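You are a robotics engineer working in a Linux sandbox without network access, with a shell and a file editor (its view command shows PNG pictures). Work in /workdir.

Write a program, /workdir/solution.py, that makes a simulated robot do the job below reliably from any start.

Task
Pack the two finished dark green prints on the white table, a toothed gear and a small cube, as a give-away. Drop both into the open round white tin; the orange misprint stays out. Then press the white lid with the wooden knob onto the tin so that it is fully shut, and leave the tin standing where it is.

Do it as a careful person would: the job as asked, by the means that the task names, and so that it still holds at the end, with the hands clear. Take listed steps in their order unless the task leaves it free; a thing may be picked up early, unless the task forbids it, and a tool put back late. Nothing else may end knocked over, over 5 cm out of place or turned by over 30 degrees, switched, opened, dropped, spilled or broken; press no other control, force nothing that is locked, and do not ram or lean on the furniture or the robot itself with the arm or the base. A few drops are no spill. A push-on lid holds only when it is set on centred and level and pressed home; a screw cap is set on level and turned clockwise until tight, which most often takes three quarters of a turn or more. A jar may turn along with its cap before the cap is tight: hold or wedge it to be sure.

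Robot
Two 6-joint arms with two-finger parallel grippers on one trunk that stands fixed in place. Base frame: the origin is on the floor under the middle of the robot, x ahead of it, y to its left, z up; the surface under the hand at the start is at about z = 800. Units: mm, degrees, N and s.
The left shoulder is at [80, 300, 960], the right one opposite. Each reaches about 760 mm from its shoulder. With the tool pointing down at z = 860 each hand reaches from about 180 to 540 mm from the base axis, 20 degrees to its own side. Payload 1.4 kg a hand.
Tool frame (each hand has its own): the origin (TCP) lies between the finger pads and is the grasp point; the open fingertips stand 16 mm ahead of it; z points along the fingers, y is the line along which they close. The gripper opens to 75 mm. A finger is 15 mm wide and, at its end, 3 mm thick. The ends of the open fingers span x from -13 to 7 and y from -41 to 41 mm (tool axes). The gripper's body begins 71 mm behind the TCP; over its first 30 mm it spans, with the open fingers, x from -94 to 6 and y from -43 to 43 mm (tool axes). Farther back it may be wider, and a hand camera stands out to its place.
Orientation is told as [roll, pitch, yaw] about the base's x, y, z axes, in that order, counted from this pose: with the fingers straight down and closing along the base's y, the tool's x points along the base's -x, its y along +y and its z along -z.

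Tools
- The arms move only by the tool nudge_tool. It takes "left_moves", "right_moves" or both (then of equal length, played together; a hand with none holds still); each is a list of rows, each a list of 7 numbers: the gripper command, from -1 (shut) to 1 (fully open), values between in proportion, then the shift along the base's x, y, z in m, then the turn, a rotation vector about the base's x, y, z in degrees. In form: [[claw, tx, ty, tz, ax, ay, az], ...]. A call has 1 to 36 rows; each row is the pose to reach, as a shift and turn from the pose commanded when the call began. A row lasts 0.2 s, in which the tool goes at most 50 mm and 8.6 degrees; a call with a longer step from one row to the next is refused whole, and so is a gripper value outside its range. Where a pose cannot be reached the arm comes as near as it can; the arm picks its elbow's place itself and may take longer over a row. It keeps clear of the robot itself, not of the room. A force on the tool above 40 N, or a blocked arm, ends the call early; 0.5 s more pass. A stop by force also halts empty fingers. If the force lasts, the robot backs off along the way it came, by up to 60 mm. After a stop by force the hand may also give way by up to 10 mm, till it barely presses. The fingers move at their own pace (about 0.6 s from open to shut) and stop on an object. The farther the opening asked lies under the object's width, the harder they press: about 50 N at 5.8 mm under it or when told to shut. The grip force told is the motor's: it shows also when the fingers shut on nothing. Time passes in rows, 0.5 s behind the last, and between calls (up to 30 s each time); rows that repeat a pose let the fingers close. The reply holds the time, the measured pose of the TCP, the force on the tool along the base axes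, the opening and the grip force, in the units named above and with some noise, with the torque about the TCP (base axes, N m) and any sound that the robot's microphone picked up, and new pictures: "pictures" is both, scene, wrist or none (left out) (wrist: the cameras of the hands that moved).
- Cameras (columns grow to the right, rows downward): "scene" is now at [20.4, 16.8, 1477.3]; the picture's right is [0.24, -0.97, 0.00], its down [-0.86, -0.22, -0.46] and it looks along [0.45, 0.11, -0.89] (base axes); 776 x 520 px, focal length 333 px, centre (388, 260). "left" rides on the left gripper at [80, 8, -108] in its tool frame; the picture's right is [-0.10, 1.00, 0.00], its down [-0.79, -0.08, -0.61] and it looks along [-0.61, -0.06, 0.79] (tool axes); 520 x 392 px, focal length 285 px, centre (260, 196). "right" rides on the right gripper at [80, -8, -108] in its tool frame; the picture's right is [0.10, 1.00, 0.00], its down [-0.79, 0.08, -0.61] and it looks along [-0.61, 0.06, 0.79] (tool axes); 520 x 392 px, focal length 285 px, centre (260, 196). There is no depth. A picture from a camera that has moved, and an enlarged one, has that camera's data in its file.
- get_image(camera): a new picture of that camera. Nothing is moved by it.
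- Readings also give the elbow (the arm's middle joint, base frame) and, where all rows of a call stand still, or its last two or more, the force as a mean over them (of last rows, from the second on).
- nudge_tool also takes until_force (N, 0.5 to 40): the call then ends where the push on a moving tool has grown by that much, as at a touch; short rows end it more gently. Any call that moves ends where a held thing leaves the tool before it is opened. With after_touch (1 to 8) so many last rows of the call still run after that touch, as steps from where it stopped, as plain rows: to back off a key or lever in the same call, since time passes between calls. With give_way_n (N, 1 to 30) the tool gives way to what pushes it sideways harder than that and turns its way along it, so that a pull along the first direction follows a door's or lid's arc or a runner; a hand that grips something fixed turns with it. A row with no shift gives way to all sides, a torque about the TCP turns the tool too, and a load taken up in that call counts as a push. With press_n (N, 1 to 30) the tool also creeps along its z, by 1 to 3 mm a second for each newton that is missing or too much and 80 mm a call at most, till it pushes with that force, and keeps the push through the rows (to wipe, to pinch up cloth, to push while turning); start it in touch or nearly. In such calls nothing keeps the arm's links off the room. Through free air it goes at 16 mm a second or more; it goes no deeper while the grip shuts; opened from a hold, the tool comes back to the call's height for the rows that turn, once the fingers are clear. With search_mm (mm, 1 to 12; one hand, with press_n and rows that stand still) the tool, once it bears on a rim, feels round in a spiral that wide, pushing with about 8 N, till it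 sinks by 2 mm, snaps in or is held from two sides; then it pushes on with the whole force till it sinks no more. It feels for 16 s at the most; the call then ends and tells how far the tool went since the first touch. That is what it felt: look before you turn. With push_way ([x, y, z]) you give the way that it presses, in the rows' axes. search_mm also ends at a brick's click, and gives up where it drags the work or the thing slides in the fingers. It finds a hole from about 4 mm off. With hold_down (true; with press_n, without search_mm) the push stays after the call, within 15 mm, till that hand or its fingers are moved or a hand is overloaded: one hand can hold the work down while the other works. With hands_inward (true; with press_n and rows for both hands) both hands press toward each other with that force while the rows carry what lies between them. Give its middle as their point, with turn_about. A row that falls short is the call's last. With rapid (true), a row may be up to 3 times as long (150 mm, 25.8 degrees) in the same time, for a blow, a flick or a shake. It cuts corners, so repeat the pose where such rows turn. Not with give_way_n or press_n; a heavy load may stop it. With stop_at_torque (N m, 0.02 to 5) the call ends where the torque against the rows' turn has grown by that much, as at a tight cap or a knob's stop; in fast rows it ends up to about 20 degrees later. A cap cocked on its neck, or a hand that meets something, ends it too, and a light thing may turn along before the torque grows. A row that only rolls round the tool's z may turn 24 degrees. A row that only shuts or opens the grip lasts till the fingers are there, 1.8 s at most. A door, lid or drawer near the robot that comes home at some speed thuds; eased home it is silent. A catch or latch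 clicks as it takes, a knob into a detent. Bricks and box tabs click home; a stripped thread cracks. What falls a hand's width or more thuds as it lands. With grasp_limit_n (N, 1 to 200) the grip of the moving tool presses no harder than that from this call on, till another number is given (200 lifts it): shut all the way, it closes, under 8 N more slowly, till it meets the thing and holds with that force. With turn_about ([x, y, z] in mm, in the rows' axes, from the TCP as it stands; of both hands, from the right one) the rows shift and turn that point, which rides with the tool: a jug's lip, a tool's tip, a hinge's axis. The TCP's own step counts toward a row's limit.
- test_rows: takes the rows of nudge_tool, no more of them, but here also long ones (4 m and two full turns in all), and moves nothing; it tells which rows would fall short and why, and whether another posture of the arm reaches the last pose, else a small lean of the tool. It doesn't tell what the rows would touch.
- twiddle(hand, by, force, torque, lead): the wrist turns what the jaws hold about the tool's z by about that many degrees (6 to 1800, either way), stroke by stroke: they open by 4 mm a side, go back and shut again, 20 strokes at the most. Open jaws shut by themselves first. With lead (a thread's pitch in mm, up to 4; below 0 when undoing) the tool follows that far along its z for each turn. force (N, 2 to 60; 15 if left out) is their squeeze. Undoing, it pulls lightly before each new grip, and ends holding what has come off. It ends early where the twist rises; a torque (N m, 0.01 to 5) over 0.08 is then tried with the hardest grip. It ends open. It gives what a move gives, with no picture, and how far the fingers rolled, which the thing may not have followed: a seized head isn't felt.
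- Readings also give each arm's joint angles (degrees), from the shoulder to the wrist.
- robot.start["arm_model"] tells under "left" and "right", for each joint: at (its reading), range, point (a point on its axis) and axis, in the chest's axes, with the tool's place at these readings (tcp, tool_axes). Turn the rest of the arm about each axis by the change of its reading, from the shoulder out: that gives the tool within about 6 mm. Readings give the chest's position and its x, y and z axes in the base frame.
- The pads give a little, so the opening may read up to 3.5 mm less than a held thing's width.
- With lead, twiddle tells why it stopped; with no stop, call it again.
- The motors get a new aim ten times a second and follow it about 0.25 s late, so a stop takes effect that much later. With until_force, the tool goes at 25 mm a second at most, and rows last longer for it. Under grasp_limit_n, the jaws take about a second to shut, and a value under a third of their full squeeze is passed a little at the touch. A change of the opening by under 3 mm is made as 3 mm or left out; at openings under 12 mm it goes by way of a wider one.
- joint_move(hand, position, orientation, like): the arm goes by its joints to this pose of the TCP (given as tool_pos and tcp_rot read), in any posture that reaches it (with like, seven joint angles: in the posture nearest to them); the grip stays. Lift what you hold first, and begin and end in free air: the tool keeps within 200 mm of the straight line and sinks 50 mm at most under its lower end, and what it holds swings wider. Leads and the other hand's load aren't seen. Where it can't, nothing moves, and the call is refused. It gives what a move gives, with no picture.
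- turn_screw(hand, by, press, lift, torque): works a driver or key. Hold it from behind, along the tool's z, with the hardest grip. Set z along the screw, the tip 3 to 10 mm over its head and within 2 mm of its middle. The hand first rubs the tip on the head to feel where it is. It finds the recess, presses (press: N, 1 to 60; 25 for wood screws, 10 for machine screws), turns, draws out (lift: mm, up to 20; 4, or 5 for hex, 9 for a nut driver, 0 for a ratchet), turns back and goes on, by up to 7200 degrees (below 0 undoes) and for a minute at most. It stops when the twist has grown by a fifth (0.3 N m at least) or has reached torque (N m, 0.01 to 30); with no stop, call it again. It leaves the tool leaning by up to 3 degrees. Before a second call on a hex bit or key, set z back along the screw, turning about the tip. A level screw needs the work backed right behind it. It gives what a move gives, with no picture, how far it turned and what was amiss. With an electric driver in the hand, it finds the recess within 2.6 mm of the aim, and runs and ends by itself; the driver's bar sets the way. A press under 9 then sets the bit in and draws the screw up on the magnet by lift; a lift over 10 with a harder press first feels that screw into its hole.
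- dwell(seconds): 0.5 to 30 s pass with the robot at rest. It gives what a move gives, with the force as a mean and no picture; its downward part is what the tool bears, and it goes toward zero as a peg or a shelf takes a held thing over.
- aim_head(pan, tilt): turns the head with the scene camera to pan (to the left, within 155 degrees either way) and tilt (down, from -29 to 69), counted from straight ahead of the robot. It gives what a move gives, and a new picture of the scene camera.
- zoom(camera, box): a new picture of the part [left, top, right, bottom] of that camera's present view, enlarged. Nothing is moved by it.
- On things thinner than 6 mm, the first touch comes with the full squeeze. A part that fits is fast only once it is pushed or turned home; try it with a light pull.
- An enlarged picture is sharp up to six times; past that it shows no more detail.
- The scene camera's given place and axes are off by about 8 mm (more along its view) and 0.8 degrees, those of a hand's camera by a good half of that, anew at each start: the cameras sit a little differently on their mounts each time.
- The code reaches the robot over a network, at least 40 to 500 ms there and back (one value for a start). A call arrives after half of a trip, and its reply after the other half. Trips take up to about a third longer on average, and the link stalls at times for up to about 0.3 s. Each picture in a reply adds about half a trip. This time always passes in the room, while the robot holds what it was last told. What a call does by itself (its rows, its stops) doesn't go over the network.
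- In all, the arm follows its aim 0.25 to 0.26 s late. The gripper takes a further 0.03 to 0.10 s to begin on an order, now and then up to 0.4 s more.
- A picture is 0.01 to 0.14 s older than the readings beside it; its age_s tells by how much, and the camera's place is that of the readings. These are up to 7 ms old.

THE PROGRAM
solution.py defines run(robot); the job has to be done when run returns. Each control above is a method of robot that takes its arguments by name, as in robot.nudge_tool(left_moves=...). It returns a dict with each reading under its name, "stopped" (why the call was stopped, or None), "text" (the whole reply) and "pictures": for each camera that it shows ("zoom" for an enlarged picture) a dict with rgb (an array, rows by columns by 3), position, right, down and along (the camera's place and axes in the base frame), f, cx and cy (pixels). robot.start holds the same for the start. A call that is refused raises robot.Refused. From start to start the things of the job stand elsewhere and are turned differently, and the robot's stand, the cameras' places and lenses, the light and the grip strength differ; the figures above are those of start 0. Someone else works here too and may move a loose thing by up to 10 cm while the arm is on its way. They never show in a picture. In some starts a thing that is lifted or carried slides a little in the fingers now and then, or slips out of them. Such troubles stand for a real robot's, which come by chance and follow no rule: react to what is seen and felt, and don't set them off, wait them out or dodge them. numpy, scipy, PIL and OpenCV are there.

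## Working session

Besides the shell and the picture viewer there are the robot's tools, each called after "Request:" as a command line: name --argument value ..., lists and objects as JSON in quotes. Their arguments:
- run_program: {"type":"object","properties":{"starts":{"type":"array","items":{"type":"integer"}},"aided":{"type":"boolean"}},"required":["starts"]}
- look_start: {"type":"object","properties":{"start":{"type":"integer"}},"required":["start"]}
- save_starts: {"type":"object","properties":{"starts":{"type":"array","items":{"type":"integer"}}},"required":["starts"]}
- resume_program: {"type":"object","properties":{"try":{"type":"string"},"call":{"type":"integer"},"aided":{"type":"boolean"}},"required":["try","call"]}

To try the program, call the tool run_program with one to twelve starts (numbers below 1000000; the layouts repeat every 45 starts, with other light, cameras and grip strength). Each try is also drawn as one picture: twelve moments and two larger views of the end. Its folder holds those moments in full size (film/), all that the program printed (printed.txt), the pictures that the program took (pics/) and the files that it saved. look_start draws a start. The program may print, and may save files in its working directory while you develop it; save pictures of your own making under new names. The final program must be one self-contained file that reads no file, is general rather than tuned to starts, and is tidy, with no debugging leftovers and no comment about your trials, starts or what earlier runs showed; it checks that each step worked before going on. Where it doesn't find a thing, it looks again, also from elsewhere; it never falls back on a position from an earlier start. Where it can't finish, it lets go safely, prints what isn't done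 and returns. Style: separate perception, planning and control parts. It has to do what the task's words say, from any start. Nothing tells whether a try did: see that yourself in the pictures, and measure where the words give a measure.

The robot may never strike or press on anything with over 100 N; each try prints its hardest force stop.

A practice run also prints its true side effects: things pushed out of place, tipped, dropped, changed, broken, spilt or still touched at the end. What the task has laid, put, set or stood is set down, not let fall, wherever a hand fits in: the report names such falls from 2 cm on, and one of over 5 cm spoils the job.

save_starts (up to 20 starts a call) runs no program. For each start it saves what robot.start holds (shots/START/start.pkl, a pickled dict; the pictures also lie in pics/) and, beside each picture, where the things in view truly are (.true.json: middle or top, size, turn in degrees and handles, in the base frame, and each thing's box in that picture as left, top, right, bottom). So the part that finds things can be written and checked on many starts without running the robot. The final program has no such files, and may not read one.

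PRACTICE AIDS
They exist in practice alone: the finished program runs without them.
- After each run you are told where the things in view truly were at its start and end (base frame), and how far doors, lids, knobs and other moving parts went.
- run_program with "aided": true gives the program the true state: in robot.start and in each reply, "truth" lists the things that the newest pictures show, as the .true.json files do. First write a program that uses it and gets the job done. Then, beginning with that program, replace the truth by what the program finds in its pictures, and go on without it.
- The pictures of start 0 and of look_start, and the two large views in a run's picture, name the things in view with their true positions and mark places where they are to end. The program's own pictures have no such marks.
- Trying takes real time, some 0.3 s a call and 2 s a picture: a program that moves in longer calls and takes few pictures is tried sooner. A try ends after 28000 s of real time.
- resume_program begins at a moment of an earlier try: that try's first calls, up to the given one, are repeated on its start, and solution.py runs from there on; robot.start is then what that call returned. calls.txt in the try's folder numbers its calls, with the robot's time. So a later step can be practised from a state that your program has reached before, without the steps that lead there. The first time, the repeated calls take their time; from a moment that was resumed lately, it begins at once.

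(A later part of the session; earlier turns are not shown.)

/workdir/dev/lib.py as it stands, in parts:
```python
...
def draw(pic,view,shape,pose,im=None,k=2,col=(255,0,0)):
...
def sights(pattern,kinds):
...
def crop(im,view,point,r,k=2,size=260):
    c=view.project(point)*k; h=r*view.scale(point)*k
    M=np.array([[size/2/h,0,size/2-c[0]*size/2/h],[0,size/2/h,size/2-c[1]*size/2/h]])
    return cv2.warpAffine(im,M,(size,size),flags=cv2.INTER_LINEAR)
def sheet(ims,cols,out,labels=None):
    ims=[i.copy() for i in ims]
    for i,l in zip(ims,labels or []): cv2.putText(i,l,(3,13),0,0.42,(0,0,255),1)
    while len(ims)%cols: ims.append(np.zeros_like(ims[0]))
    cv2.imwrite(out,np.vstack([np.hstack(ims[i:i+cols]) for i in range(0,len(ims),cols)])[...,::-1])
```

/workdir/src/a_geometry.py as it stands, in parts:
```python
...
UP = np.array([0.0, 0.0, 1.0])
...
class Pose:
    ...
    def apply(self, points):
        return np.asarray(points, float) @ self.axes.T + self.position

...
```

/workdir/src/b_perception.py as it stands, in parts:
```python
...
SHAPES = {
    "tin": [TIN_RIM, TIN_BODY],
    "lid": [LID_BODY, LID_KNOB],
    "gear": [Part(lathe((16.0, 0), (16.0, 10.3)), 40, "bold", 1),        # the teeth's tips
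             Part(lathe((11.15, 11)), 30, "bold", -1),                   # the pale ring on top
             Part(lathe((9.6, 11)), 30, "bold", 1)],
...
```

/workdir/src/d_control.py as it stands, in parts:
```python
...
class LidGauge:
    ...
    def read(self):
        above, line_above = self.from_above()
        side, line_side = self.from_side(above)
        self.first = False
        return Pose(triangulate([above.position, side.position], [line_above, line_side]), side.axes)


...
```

```bash
cd /workdir && for s in 2 6 32; do echo == $s; sed -n '/shut lid/,$p' runs/011_start$s/out.txt | grep -v "fit " | cut -c1-200; done
```

```text
== 2
#57 shut lid 19.6 true [ 490. -161.  800.]
  #58 take right d 83 at [ 477.3 -164.4  926.4] miss [-0.5  0.1  2.5  0.1 -0.3  0. ] F [1.7, 0.0, -2.3] w 19.6
  #59 cover right d 207 at [471.6  41.2 934.5] miss [ 0.1  1.1 -0.3 -0.1  0.  -0.1] F [-7.1, -6.5, -2.7] w 19.6
  #60 cover left d 181 at [334.2 242.8 991.3] miss [ 2.8 -0.3  0.8 -0.1 -0.2 -0.2] F [-0.3, 0.9, -0.7] w 30.0
#61 sight tin sup 0.52 vis 0.31 pos [485.9  40.5 788.8] step [ 10.4  -4.2 -10.   -2.5   2.8  -9.4] tilt [-2.3  3. ] err [ 10.9   2.5 -11.2]
   above [-15.14  -0.03  38.17] t[ 3.8 -4.1]
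#62 sight tin sup 0.76 vis 1.00 pos [485.5  31.8 811.8] step [  9.9 -12.8  13.    1.   -3.2   0.2] tilt [ 1.  -3.2] err [10.5 -6.2 11.8]
PRINT Trying again: the lid is not where it was.
  #64 park left d 183 at [321.4 419.  948.4] miss [-1.4  1.   1.6 -0.1  0.1  0.3] F [-2.0, -1.7, -1.6] w 30.0
  #65 rise right d 35 at [468.6  39.7 969. ] miss [-0.2 -0.8  0.6  0.1 -0.1 -0. ] F [-5.0, -3.9, -2.7] w 19.6
  #66 park right d 483 at [ 321.4 -418.3  951.1] miss [-1.4 -1.7 -1.1  0.2  0.2 -0.4] F [3.5, -1.1, -1.6] w 19.6
#67 survey {'tin': (array([476.6,  43.8]), array([1.6, 5.8]))} 38
  #68 cover right d 485 at [474.2  39.2 934.5] miss [-1.   3.   0.8  0.3 -0.1  0.3] F [-4.9, -5.0, -2.5] w 19.6
  #69 cover left d 184 at [337.6 242.1 995.3] miss [ 0.4 -0.5 -1.9 -0.2  0.4 -0.5] F [-0.1, -0.1, 0.9] w 30.0
#70 sight tin sup 0.50 vis 0.30 pos [478.7  36.8 810.2] step [ 2.2 -7.  10.2 -1.8 -1.1 34.8] tilt [-1.4 -1.6] err [ 3.7 -1.2 10.2]
   above [ 0.32  1.3  17.02] t[-1.3  2.1]
#71 sight tin sup 0.72 vis 1.00 pos [485.6  31.7 811.5] step [  9.  -12.1  11.5   1.   -3.2   0.1] tilt [ 1.  -3.2] err [10.6 -6.3 11.5]
   side  [ 2.24  0.97 25.83] t[-1.2  0.6]
#72 GAUGE [ 0.08 -0.21 22.85] t[-1.2  0.6] true [ 2.  3. 26.] tilt 1
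  #73 centre_lid right d 15 at [472.3  37.1 915.1] miss [ 1.3  1.6  4.5  0.6 -0.5  0.1] F [5.5, 4.7, 0.2] w 19.6
  #74 come_down miss [ 2.  -1.3 -0.1 -0.4 -0.3 -0.5] elbow 47
  #75 come_down miss [-1.2  0.2 -5.  -0.5  0.2  0. ] elbow 46
#76 sight tin sup 0.85 vis 0.30 pos [480.3  36.4 800.9] step [ 1.6 -0.4 -9.3  0.7  0.1  3.8] tilt [-0.6 -1.5] err [ 5.3 -1.6  0.9]
   above [-0.27  4.01 12.85] t[1.3 0.5]
   side  [ 1.27  3.1  11.68] t[ 0.5 -0.3]
#77 GAUGE [ 0.32  4.51 12.21] t[ 0.5 -0.3] true [ 0.  4. 12.] tilt 1
  #78 come_down miss [ 0.9 -0.9  0.   0.4  0.2  0. ] elbow 48
  #79 come_down miss [-0.   0.1  0.9 -0.  -0.  -0.2] elbow 48
#80 sight tin sup 0.86 vis 0.20 pos [477.7  34.1 803.5] step [-2.6 -2.3  2.6 -0.1  0.1 -2.1] tilt [-0.8 -1.3] err [ 2.7 -3.9  3.5]
   above [2.09 1.59 0.24] t[-0.9  2.9]
   side  [ 1.43 -1.31  2.52] t[0.3 0. ]
#81 GAUGE [ 0.35 -0.11  2.68] t[0.3 0. ] true [1. 0. 3.] tilt 1
  #82 sink 9.7 moved [ 0.5  0.1 -7.8  0.1 -0.2 -0.1] true [ 1.  0. -5.] tilt 1 tin [475.  38. 800.]
  #83 sink 7.0 moved [-0.2 -0.3 -6.7  0.1  0.1  0. ] true [  1.  -1. -12.] tilt 1 tin [475.  38. 800.]
  !! call 84 ['heard: snap'] None
  #84 bear 2 True miss [ 1.4  0.1  2.9  0.1 -0.1 -0.1] F [2.1, 2.8, 3.5] lid [475.  37. 845.] 1 tin [475.  37. 800.]
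  #85 bear 0 True miss [ 0.  -0.6 -0.6 -0.1  0.2 -0.1] F [5.3, 3.6, 1.6] lid [475.  37. 845.] 1 tin [475.  37. 800.]
  #87 rise right d 35 at [471.3  32.7 928.1] miss [-0.8 -0.6  1.3 -0.3  0.3 -0. ] F [3.9, 3.0, -1.6] w 45.6
   side  [  0.25  -0.25 -15.1 ] t[ 0.2 -0.5]
  #89 park left d 185 at [321.7 419.3 948.8] miss [-1.7  0.7  1.2  0.3  0.   0.1] F [-2.5, -1.3, -1.7] w 30.0
  #90 rise right d 35 at [468.7  29.8 967.4] miss [-0.3  0.3 -3.8 -0.1  0.1 -0. ] F [-1.2, -0.9, -1.9] w 45.6
  #91 park right d 474 at [ 319.6 -419.3  951.4] miss [ 0.4 -0.7 -1.4 -0.2  0.3 -0.1] F [3.7, -0.7, 1.7] w 45.6
PRINT Both prints are packed and the tin is shut.
== 6
#57 shut lid 19.5 true [ 540. -159.  800.]
  #58 take right d 84 at [ 536.1 -159.7  926.1] miss [ 0.8 -0.5  2.8 -0.1 -0.5 -0.1] F [-3.4, -1.4, -2.2] w 19.5
  #59 cover right d 136 at [421.4 -86.6 931.7] miss [ 0.2 -0.3  2.8  0.3 -0.2 -0.2] F [6.7, 4.0, -0.1] w 19.5
  #60 cover left d 290 at [320.9 135.2 993.8] miss [ 1.6 -1.6 -0.3 -0.1  0.1 -0.4] F [3.1, 1.2, 1.3] w 30.2
#61 sight tin sup 0.72 vis 0.33 pos [421.7 -82.6 800.6] step [-2.8  2.7  0.5  0.2  0.2  0.9] tilt [0.2 0.2] err [0.7 1.4 0.6]
   above [ 2.33 -2.74 25.62] t[-0.9  0. ]
#62 sight tin sup 0.69 vis 1.00 pos [421.  -80.4 772.8] step [ -3.5   4.9 -27.4   2.4   4.2  -0.3] tilt [2.5 4.1] err [ -0.    3.6 -27.2]
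   side  [ 2.39 -1.12 26.12] t[-1.  -0.5]
#63 GAUGE [ 2.79 -2.5  25.42] t[-1.  -0.5] true [ 3. -3. 25.] tilt 0
  #64 centre_lid right d 18 at [419.5 -85.2 915.9] miss [-0.7  0.2 -1.7 -0.   0.3  0.1] F [-0.7, -1.2, 0.3] w 19.5
  #65 come_down miss [ 1.4 -2.4 -1.8 -0.7 -0.  -0.3] elbow 76
  #66 come_down miss [-0.4 -0.5 -1.1  0.1  0.  -0.2] elbow 76
#67 sight tin sup 0.60 vis 0.28 pos [422.  -85.2 804.4] step [ 0.3 -2.6  3.8  0.3 -1.  -2.6] tilt [ 0.5 -0.8] err [ 1.  -1.2  4.4]
   above [0.61 3.49 1.57] t[-0.2  1.7]
   side  [-0.45  2.37  5.73] t[-0.1 -0.1]
#68 GAUGE [-0.88  1.87  4.97] t[-0.1 -0.1] true [0. 2. 6.] tilt 1
  #69 come_down miss [ 0.4  0.4  1.1  0.1  0.1 -0. ] elbow 76
#70 sight tin sup 0.52 vis 0.29 pos [421.7 -85.3 806.5] step [-0.3 -0.1  2.1  1.3 -1.6  3.1] tilt [ 1.9 -2.3] err [ 0.7 -1.3  6.5]
   above [ 3.49  2.68 -2.72] t[-2.4  3.6]
   side  [ 0.6  -0.4   3.81] t[-0.2 -0. ]
#71 GAUGE [ 0.03 -0.45  3.24] t[-0.2 -0. ] true [ 1. -1.  4.] tilt 1
  #72 sink 10.2 moved [  0.6  -0.2 -10.    0.    0.    0. ] true [ 0. -1. -6.] tilt 1 tin [422. -84. 800.]
  #73 sink 7.0 moved [ 0.   0.  -6.   0.1 -0.1 -0.1] true [  0.   0. -12.] tilt 1 tin [422. -85. 800.]
  !! call 74 ['heard: snap'] None
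  #74 bear 2 True miss [ 0.6  0.   1.7  0.1 -0.2 -0.1] F [-1.1, 0.3, 3.2] lid [422. -85. 845.] 1 tin [422. -85. 800.]
  #75 bear 0 True miss [ 0.  -0.6 -0.4 -0.1  0.1 -0.1] F [-4.4, -1.4, -1.0] lid [422. -85. 845.] 1 tin [422. -85. 800.]
  #77 rise right d 35 at [420.6 -85.9 926.3] miss [-0.9 -0.6  0.7 -0.2  0.3 -0.1] F [0.4, 0.5, -1.7] w 46.5
   side  [  0.95  -2.13 -14.89] t[ 0.5 -0.4]
  #79 park left d 288 at [321.7 418.8 949.6] miss [-1.7  1.2  0.4  0.4 -0.3  0.1] F [-2.0, -2.2, -1.4] w 30.2
  #80 rise right d 35 at [421.4 -85.9 961.3] miss [-0.7  0.2  0.9  0.1 -0.1  0.1] F [0.6, 0.6, -3.1] w 46.5
  #81 park right d 349 at [ 318.5 -418.   952. ] miss [ 1.5 -2.  -2.   0.   0.4 -0.3] F [1.0, 0.9, -0.4] w 46.5
PRINT Both prints are packed and the tin is shut.
== 32
#57 shut lid 19.6 true [ 440. -161.  800.]
  #58 take right d 82 at [ 438.7 -161.5  925.7] miss [ 0.5  0.5  3.2  0.3 -0.7 -0.3] F [0.0, 0.1, -2.8] w 19.6
  #59 cover right d 131 at [ 315.7 -119.1  938.9] miss [-0.5 -0.5 -2.8 -0.6  0.4  0.1] F [3.4, 0.8, 0.1] w 19.6
  #60 cover left d 305 at [276.7 121.2 996.7] miss [-1.1 -0.8 -1.7 -0.   0.2 -0.2] F [1.3, 0.4, 0.7] w 30.2
#61 sight tin sup 0.76 vis 0.40 pos [ 316.7 -114.1  804.8] step [-0.8  3.3  3.2 -0.  -1.7 -3.6] tilt [-0.1 -1.7] err [4.7 1.9 4.8]
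   above [ 4.49 -3.22 27.97] t[0.8 0.7]
#62 sight tin sup 0.83 vis 1.00 pos [ 302.9 -123.6  799.1] step [-14.6  -6.2  -2.6  -1.2   4.1   0.2] tilt [-1.2  4.1] err [-9.1 -7.6 -0.9]
   side  [ 3.07 -2.95 32.32] t[0.6 0.7]
#63 GAUGE [ 2.83 -5.11 31.22] t[0.6 0.7] true [ 4. -5. 31.] tilt 1
  #64 centre_lid right d 24 at [ 312.  -113.1  915.3] miss [ 0.  -0.4  0.3 -0.2 -0.3 -0.3] F [0.4, -0.5, 1.9] w 19.6
  #65 come_down miss [ 1.2 -1.7 -0.5  0.2  0.2 -0.3] elbow 104
  #66 come_down miss [-0.1  0.5  0.5 -0.1 -0.1  0.1] elbow 105
#67 sight tin sup 0.87 vis 0.24 pos [ 316.8 -115.2  805.9] step [ 0.1 -1.1  1.  -0.5 -0.2  2.7] tilt [-0.6 -1.9] err [4.8 0.8 5.9]
   above [ 0.79  2.09 -0.82] t[0.3 0.7]
   side  [ 0.26 -0.52  2.78] t[-0.2  0. ]
#68 GAUGE [-0.58  0.22  2.42] t[-0.2  0. ] true [0. 2. 3.] tilt 0
  #69 come_down miss [ 0.7  0.3  0.8  0.  -0.1  0. ] elbow 105
  #70 come_down miss [-0.3 -0.8 -1.   0.3  0.  -0.3] elbow 104
#71 sight tin sup 0.83 vis 0.33 pos [ 317.2 -115.3  806. ] step [ 0.5 -0.2  0.2  0.6 -0.5  0.8] tilt [ 0.  -2.3] err [5.2 0.7 6. ]
   above [1.84 2.76 2.38] t[-0.3  1.3]
   side  [1.16 0.09 5.72] t[-0.  -0.2]
#72 GAUGE [0.41 0.94 5.49] t[-0.  -0.2] true [1. 2. 6.] tilt 0
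  #73 come_down miss [-0.6  0.4  0.  -0.3  0.2  0.2] elbow 105
  #74 come_down miss [ 0.4 -0.4  0.5 -0.1  0.1 -0.1] elbow 105
#75 sight tin sup 0.85 vis 0.24 pos [ 316.9 -115.3  805.9] step [-0.3  0.1 -0.1 -0.3  0.3  0.9] tilt [-0.3 -2. ] err [4.9 0.7 5.9]
   above [0.95 2.1  0.04] t[0.1 0.8]
   side  [ 0.32 -0.98  3.42] t[-0.1 -0.1]
#76 GAUGE [-0.51  0.19  3.27] t[-0.1 -0.1] true [0. 1. 4.] tilt 0
  #77 sink 10.3 moved [ 0.7  0.  -4.7  0.1 -0.1 -0.1] true [1. 1. 0.] tilt 0 tin [ 312. -116.  800.]
  #78 cover right d 20 at [ 313.  -114.4  926.5] miss [ 0.   0.2  0.5 -0.1  0.2  0.1] F [-1.3, -0.2, -3.0] w 19.6
#79 sight tin sup 0.79 vis 0.37 pos [ 318.2 -115.3  805.5] step [ 1.2 -0.  -0.4  0.2 -0.3 -3.7] tilt [-0.2 -2.2] err [6.2 0.7 5.5]
   above [ 1.26  1.61 15.4 ] t[-0.2  1.2]
   side  [ 0.67 -0.06 18.84] t[-0.7 -0.1]
#80 GAUGE [ 0.02 -0.04 18.29] t[-0.7 -0.1] true [ 1.  1. 19.] tilt 0
  #81 centre_lid right d 10 at [ 313.1 -114.3  917.4] miss [-0.  -0.6 -1.2  0.1  0.4 -0. ] F [-0.9, 1.9, 1.9] w 19.6
  #82 come_down miss [ 0.3 -0.2 -0.4 -0.4 -0.4 -0.8] elbow 105
#83 sight tin sup 0.68 vis 0.34 pos [ 316.9 -115.3  807.2] step [-1.3 -0.   1.7  1.1 -0.3  3.6] tilt [ 1.  -2.5] err [4.9 0.7 7.2]
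   above [ 1.69  3.84 -0.43] t[-0.1  1.7]
   side  [ 0.49 -0.13  4.72] t[0.9 0.3]
#84 GAUGE [-0.56  0.88  4.3 ] t[0.9 0.3] true [1. 1. 5.] tilt 2
  #85 come_down miss [-0.1 -0.1  0.  -0.1 -0.   0.1] elbow 105
#86 sight tin sup 0.68 vis 0.34 pos [ 317.  -115.2  806.7] step [ 0.1  0.1 -0.5  0.9 -0.6 -2.3] tilt [ 1.8 -3.2] err [5.  0.8 6.7]
   above [ 3.29  4.19 -0.17] t[0.  1.5]
   side  [ 1.22 -1.17  4.37] t[-0.2 -0.1]
#87 GAUGE [0.36 1.08 4.67] t[-0.2 -0.1] true [1. 1. 5.] tilt 1
  #88 come_down miss [-0.1 -0.5  0.4  0.   0.   0. ] elbow 105
#89 sight tin sup 0.64 vis 0.36 pos [ 317.2 -115.   806.6] step [ 0.3  0.1 -0.  -0.2 -0.   6.7] tilt [ 2. -3.] err [5.2 1.  6.6]
   above [ 2.57  3.62 -1.22] t[-2.1  2.1]
   side  [ 0.84 -1.69  3.36] t[0.3 0. ]
#90 GAUGE [-0.13  0.56  3.58] t[0.3 0. ] true [1. 0. 4.] tilt 1
  #91 sink 10.6 moved [-0.1 -0.8 -9.7 -0.  -0.  -0.1] true [ 1.  0. -6.] tilt 1 tin [ 312. -116.  800.]
  #92 sink 7.0 moved [-0.5  0.1 -6.7  0.1 -0.1 -0. ] true [  0.   1. -13.] tilt 1 tin [ 313. -117.  800.]
  #93 bear 2 True miss [ 0.8 -0.6  0.5  0.1 -0.1 -0.2] F [-0.8, -0.9, 1.8] lid [ 313. -117.  846.] 1 tin [ 313. -117.  800.]
  #94 bear 3 True miss [ 0.8 -0.4  0.6 -0.  -0.1 -0.2] F [1.8, 0.7, 4.2] lid [ 313. -117.  846.] 1 tin [ 313. -117.  800.]
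  #95 bear 4 True miss [ 1.2 -0.5  1.   0.  -0.2 -0.2] F [1.3, 1.4, 5.4] lid [ 313. -117.  846.] 1 tin [ 313. -117.  800.]
  !! call 96 ['heard: snap'] None
  #96 bear 5 True miss [ 1.1  0.   2.   0.  -0.2 -0.2] F [-0.5, -0.5, 5.9] lid [ 312. -117.  845.] 1 tin [ 312. -117.  800.]
  #97 bear 0 True miss [-0.7 -0.6 -0.7 -0.1  0.2  0. ] F [0.3, -0.1, 0.0] lid [ 312. -117.  845.] 1 tin [ 312. -117.  800.]
  #99 rise right d 35 at [ 312.1 -116.1  928.9] miss [-0.2  0.3 -0.4 -0.1  0.3  0. ] F [0.1, -0.1, -1.9] w 46.5
   side  [  0.65  -3.21 -14.58] t[ 1.2 -0.2]
  #101 park left d 306 at [320.8 419.3 948.7] miss [-0.8  0.7  1.3  0.5 -0.1  0. ] F [-3.1, -3.0, -1.8] w 30.2
  #102 rise right d 35 at [ 312.4 -115.6  965.3] miss [-0.3 -0.6 -0.6 -0.   0.  -0.1] F [0.5, -1.0, -2.1] w 46.5
  #103 park right d 305 at [ 318.6 -418.3  947.4] miss [ 1.4 -1.7  2.6 -0.3 -0.5 -0.4] F [1.4, 0.4, 0.4] w 46.5
PRINT Both prints are packed and the tin is shut.
```

```bash
cd /workdir && cat > dev/v_gauge.py <<'EOF'
exec(open('/workdir/dev/lib.py').read())
pat,which,cols,size,mx=sys.argv[1],sys.argv[2],int(sys.argv[3]),int(sys.argv[4]),int(sys.argv[5])
ims=[];L=[]
S=list(sights(pat,['lid_'+which,'tin_side','tin']))
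for a,b in zip(S,S[1:]):
    if a['kind']!='lid_'+which or a['n']!=b['n']: continue
    v=a['view']; pic=dict(a['pic']); pic['rgb']=np.clip(255*(pic['rgb']/255.)**0.9,0,255).astype(np.uint8)
    v.hidden[:]=0
    im=draw(pic,v,SHAPES['lid'],a['seen']); 
    if b['seen']: im=draw(pic,v,SHAPES['tin'],b['seen'],im,col=(0,0,255))
    ims.append(crop(im,v,a['seen'].apply(-UP*10),80,size=size)); L.append(f"{a['run'][9:]}#{a['n']} {a['support'] or 0:.2f} {b['support'] or 0:.2f}")
sheet(ims[:mx],cols,'/tmp/s.png',L)
EOF
python3 dev/v_gauge.py '011_start0' above 3 520 6; cp /tmp/s.png /tmp/s1.png; python3 dev/v_gauge.py '011_start0' side 3 520 6
```

```text
(no output)
```

View /tmp/s1.png

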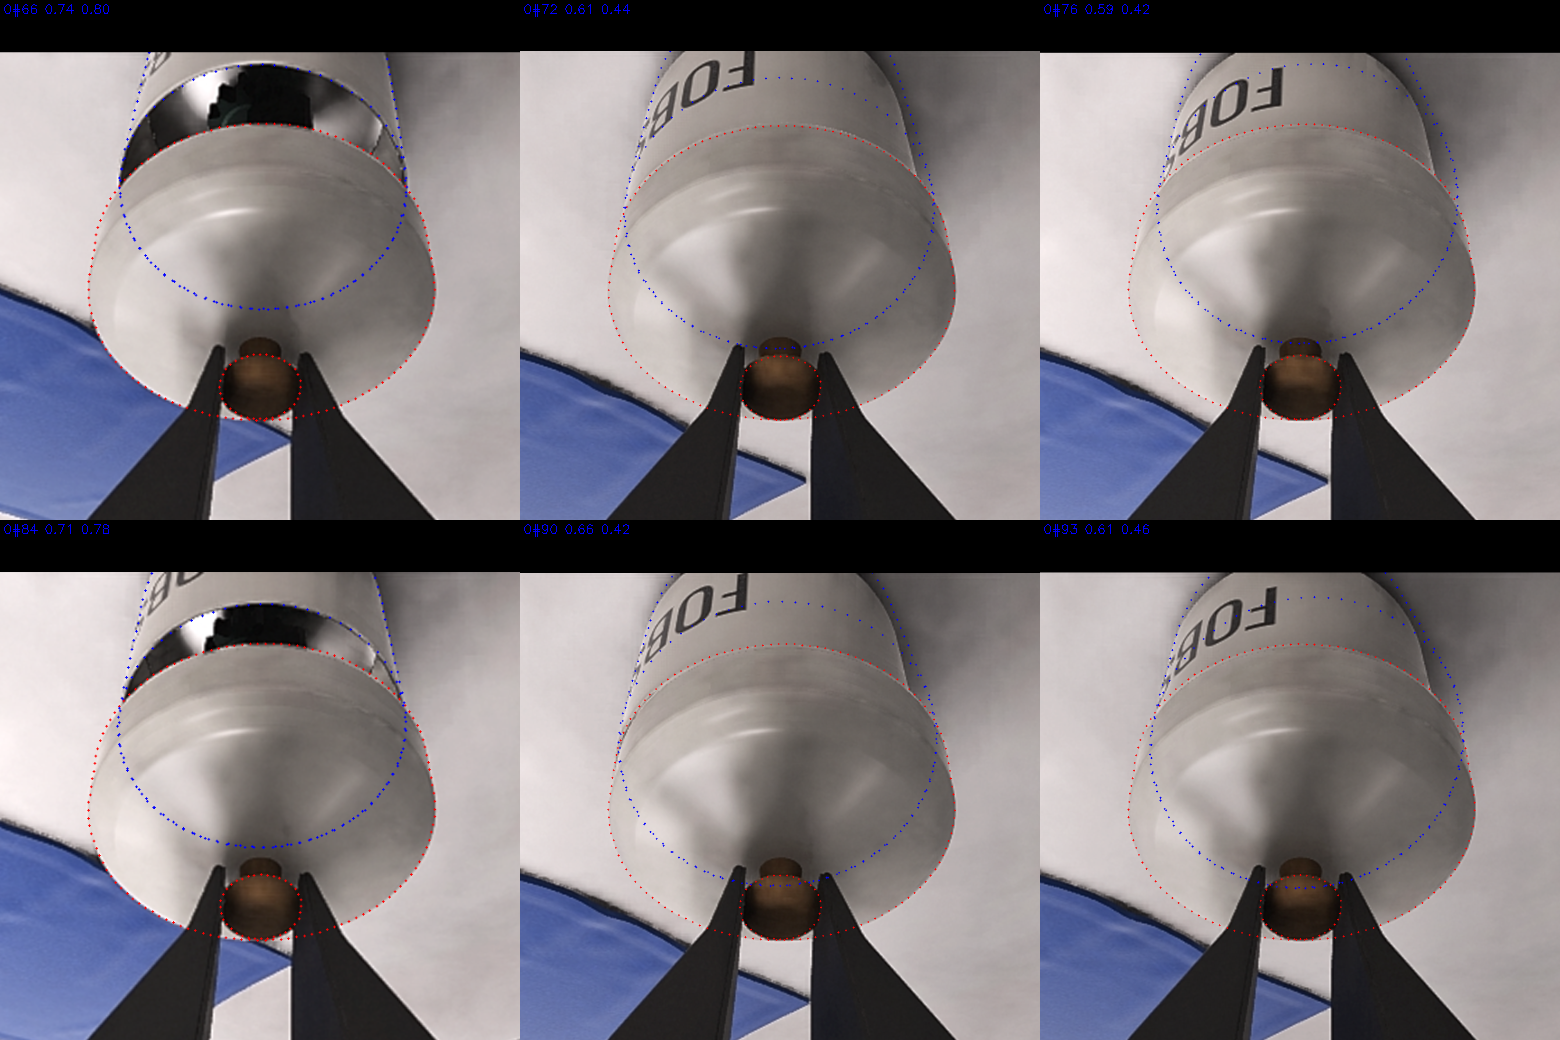

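View /tmp/s.png

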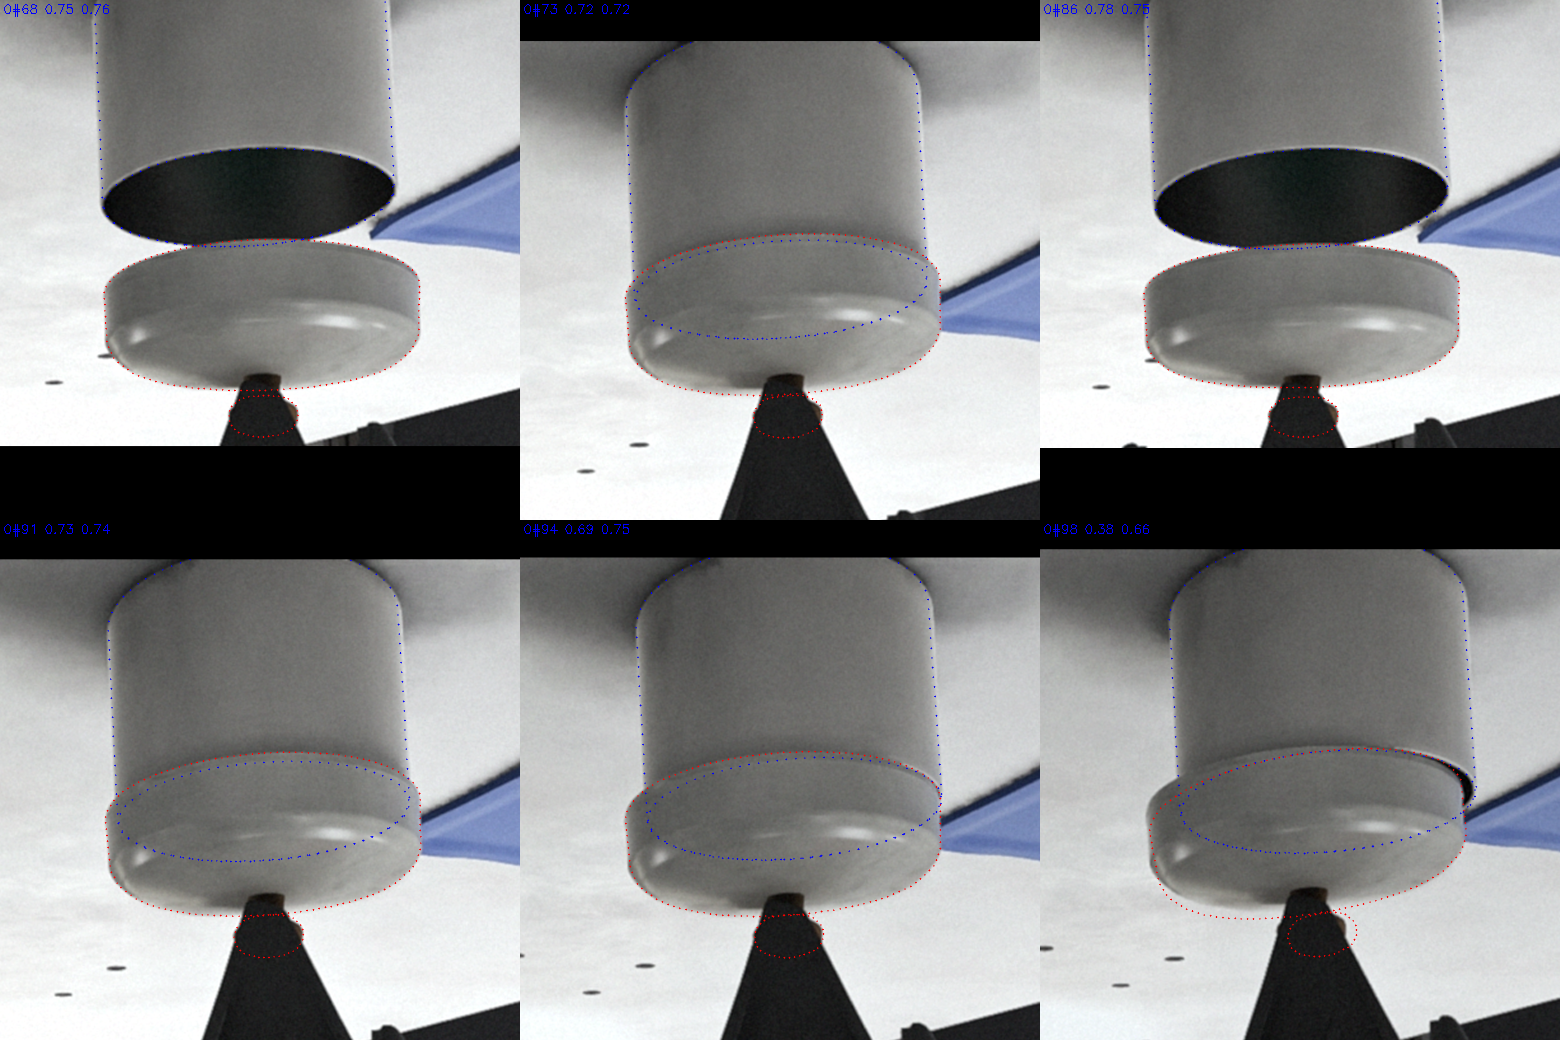

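```bash
cd /workdir && python3 dev/v_gauge.py '011_start[236]*' above 4 400 12
```

```text
(no output)
```

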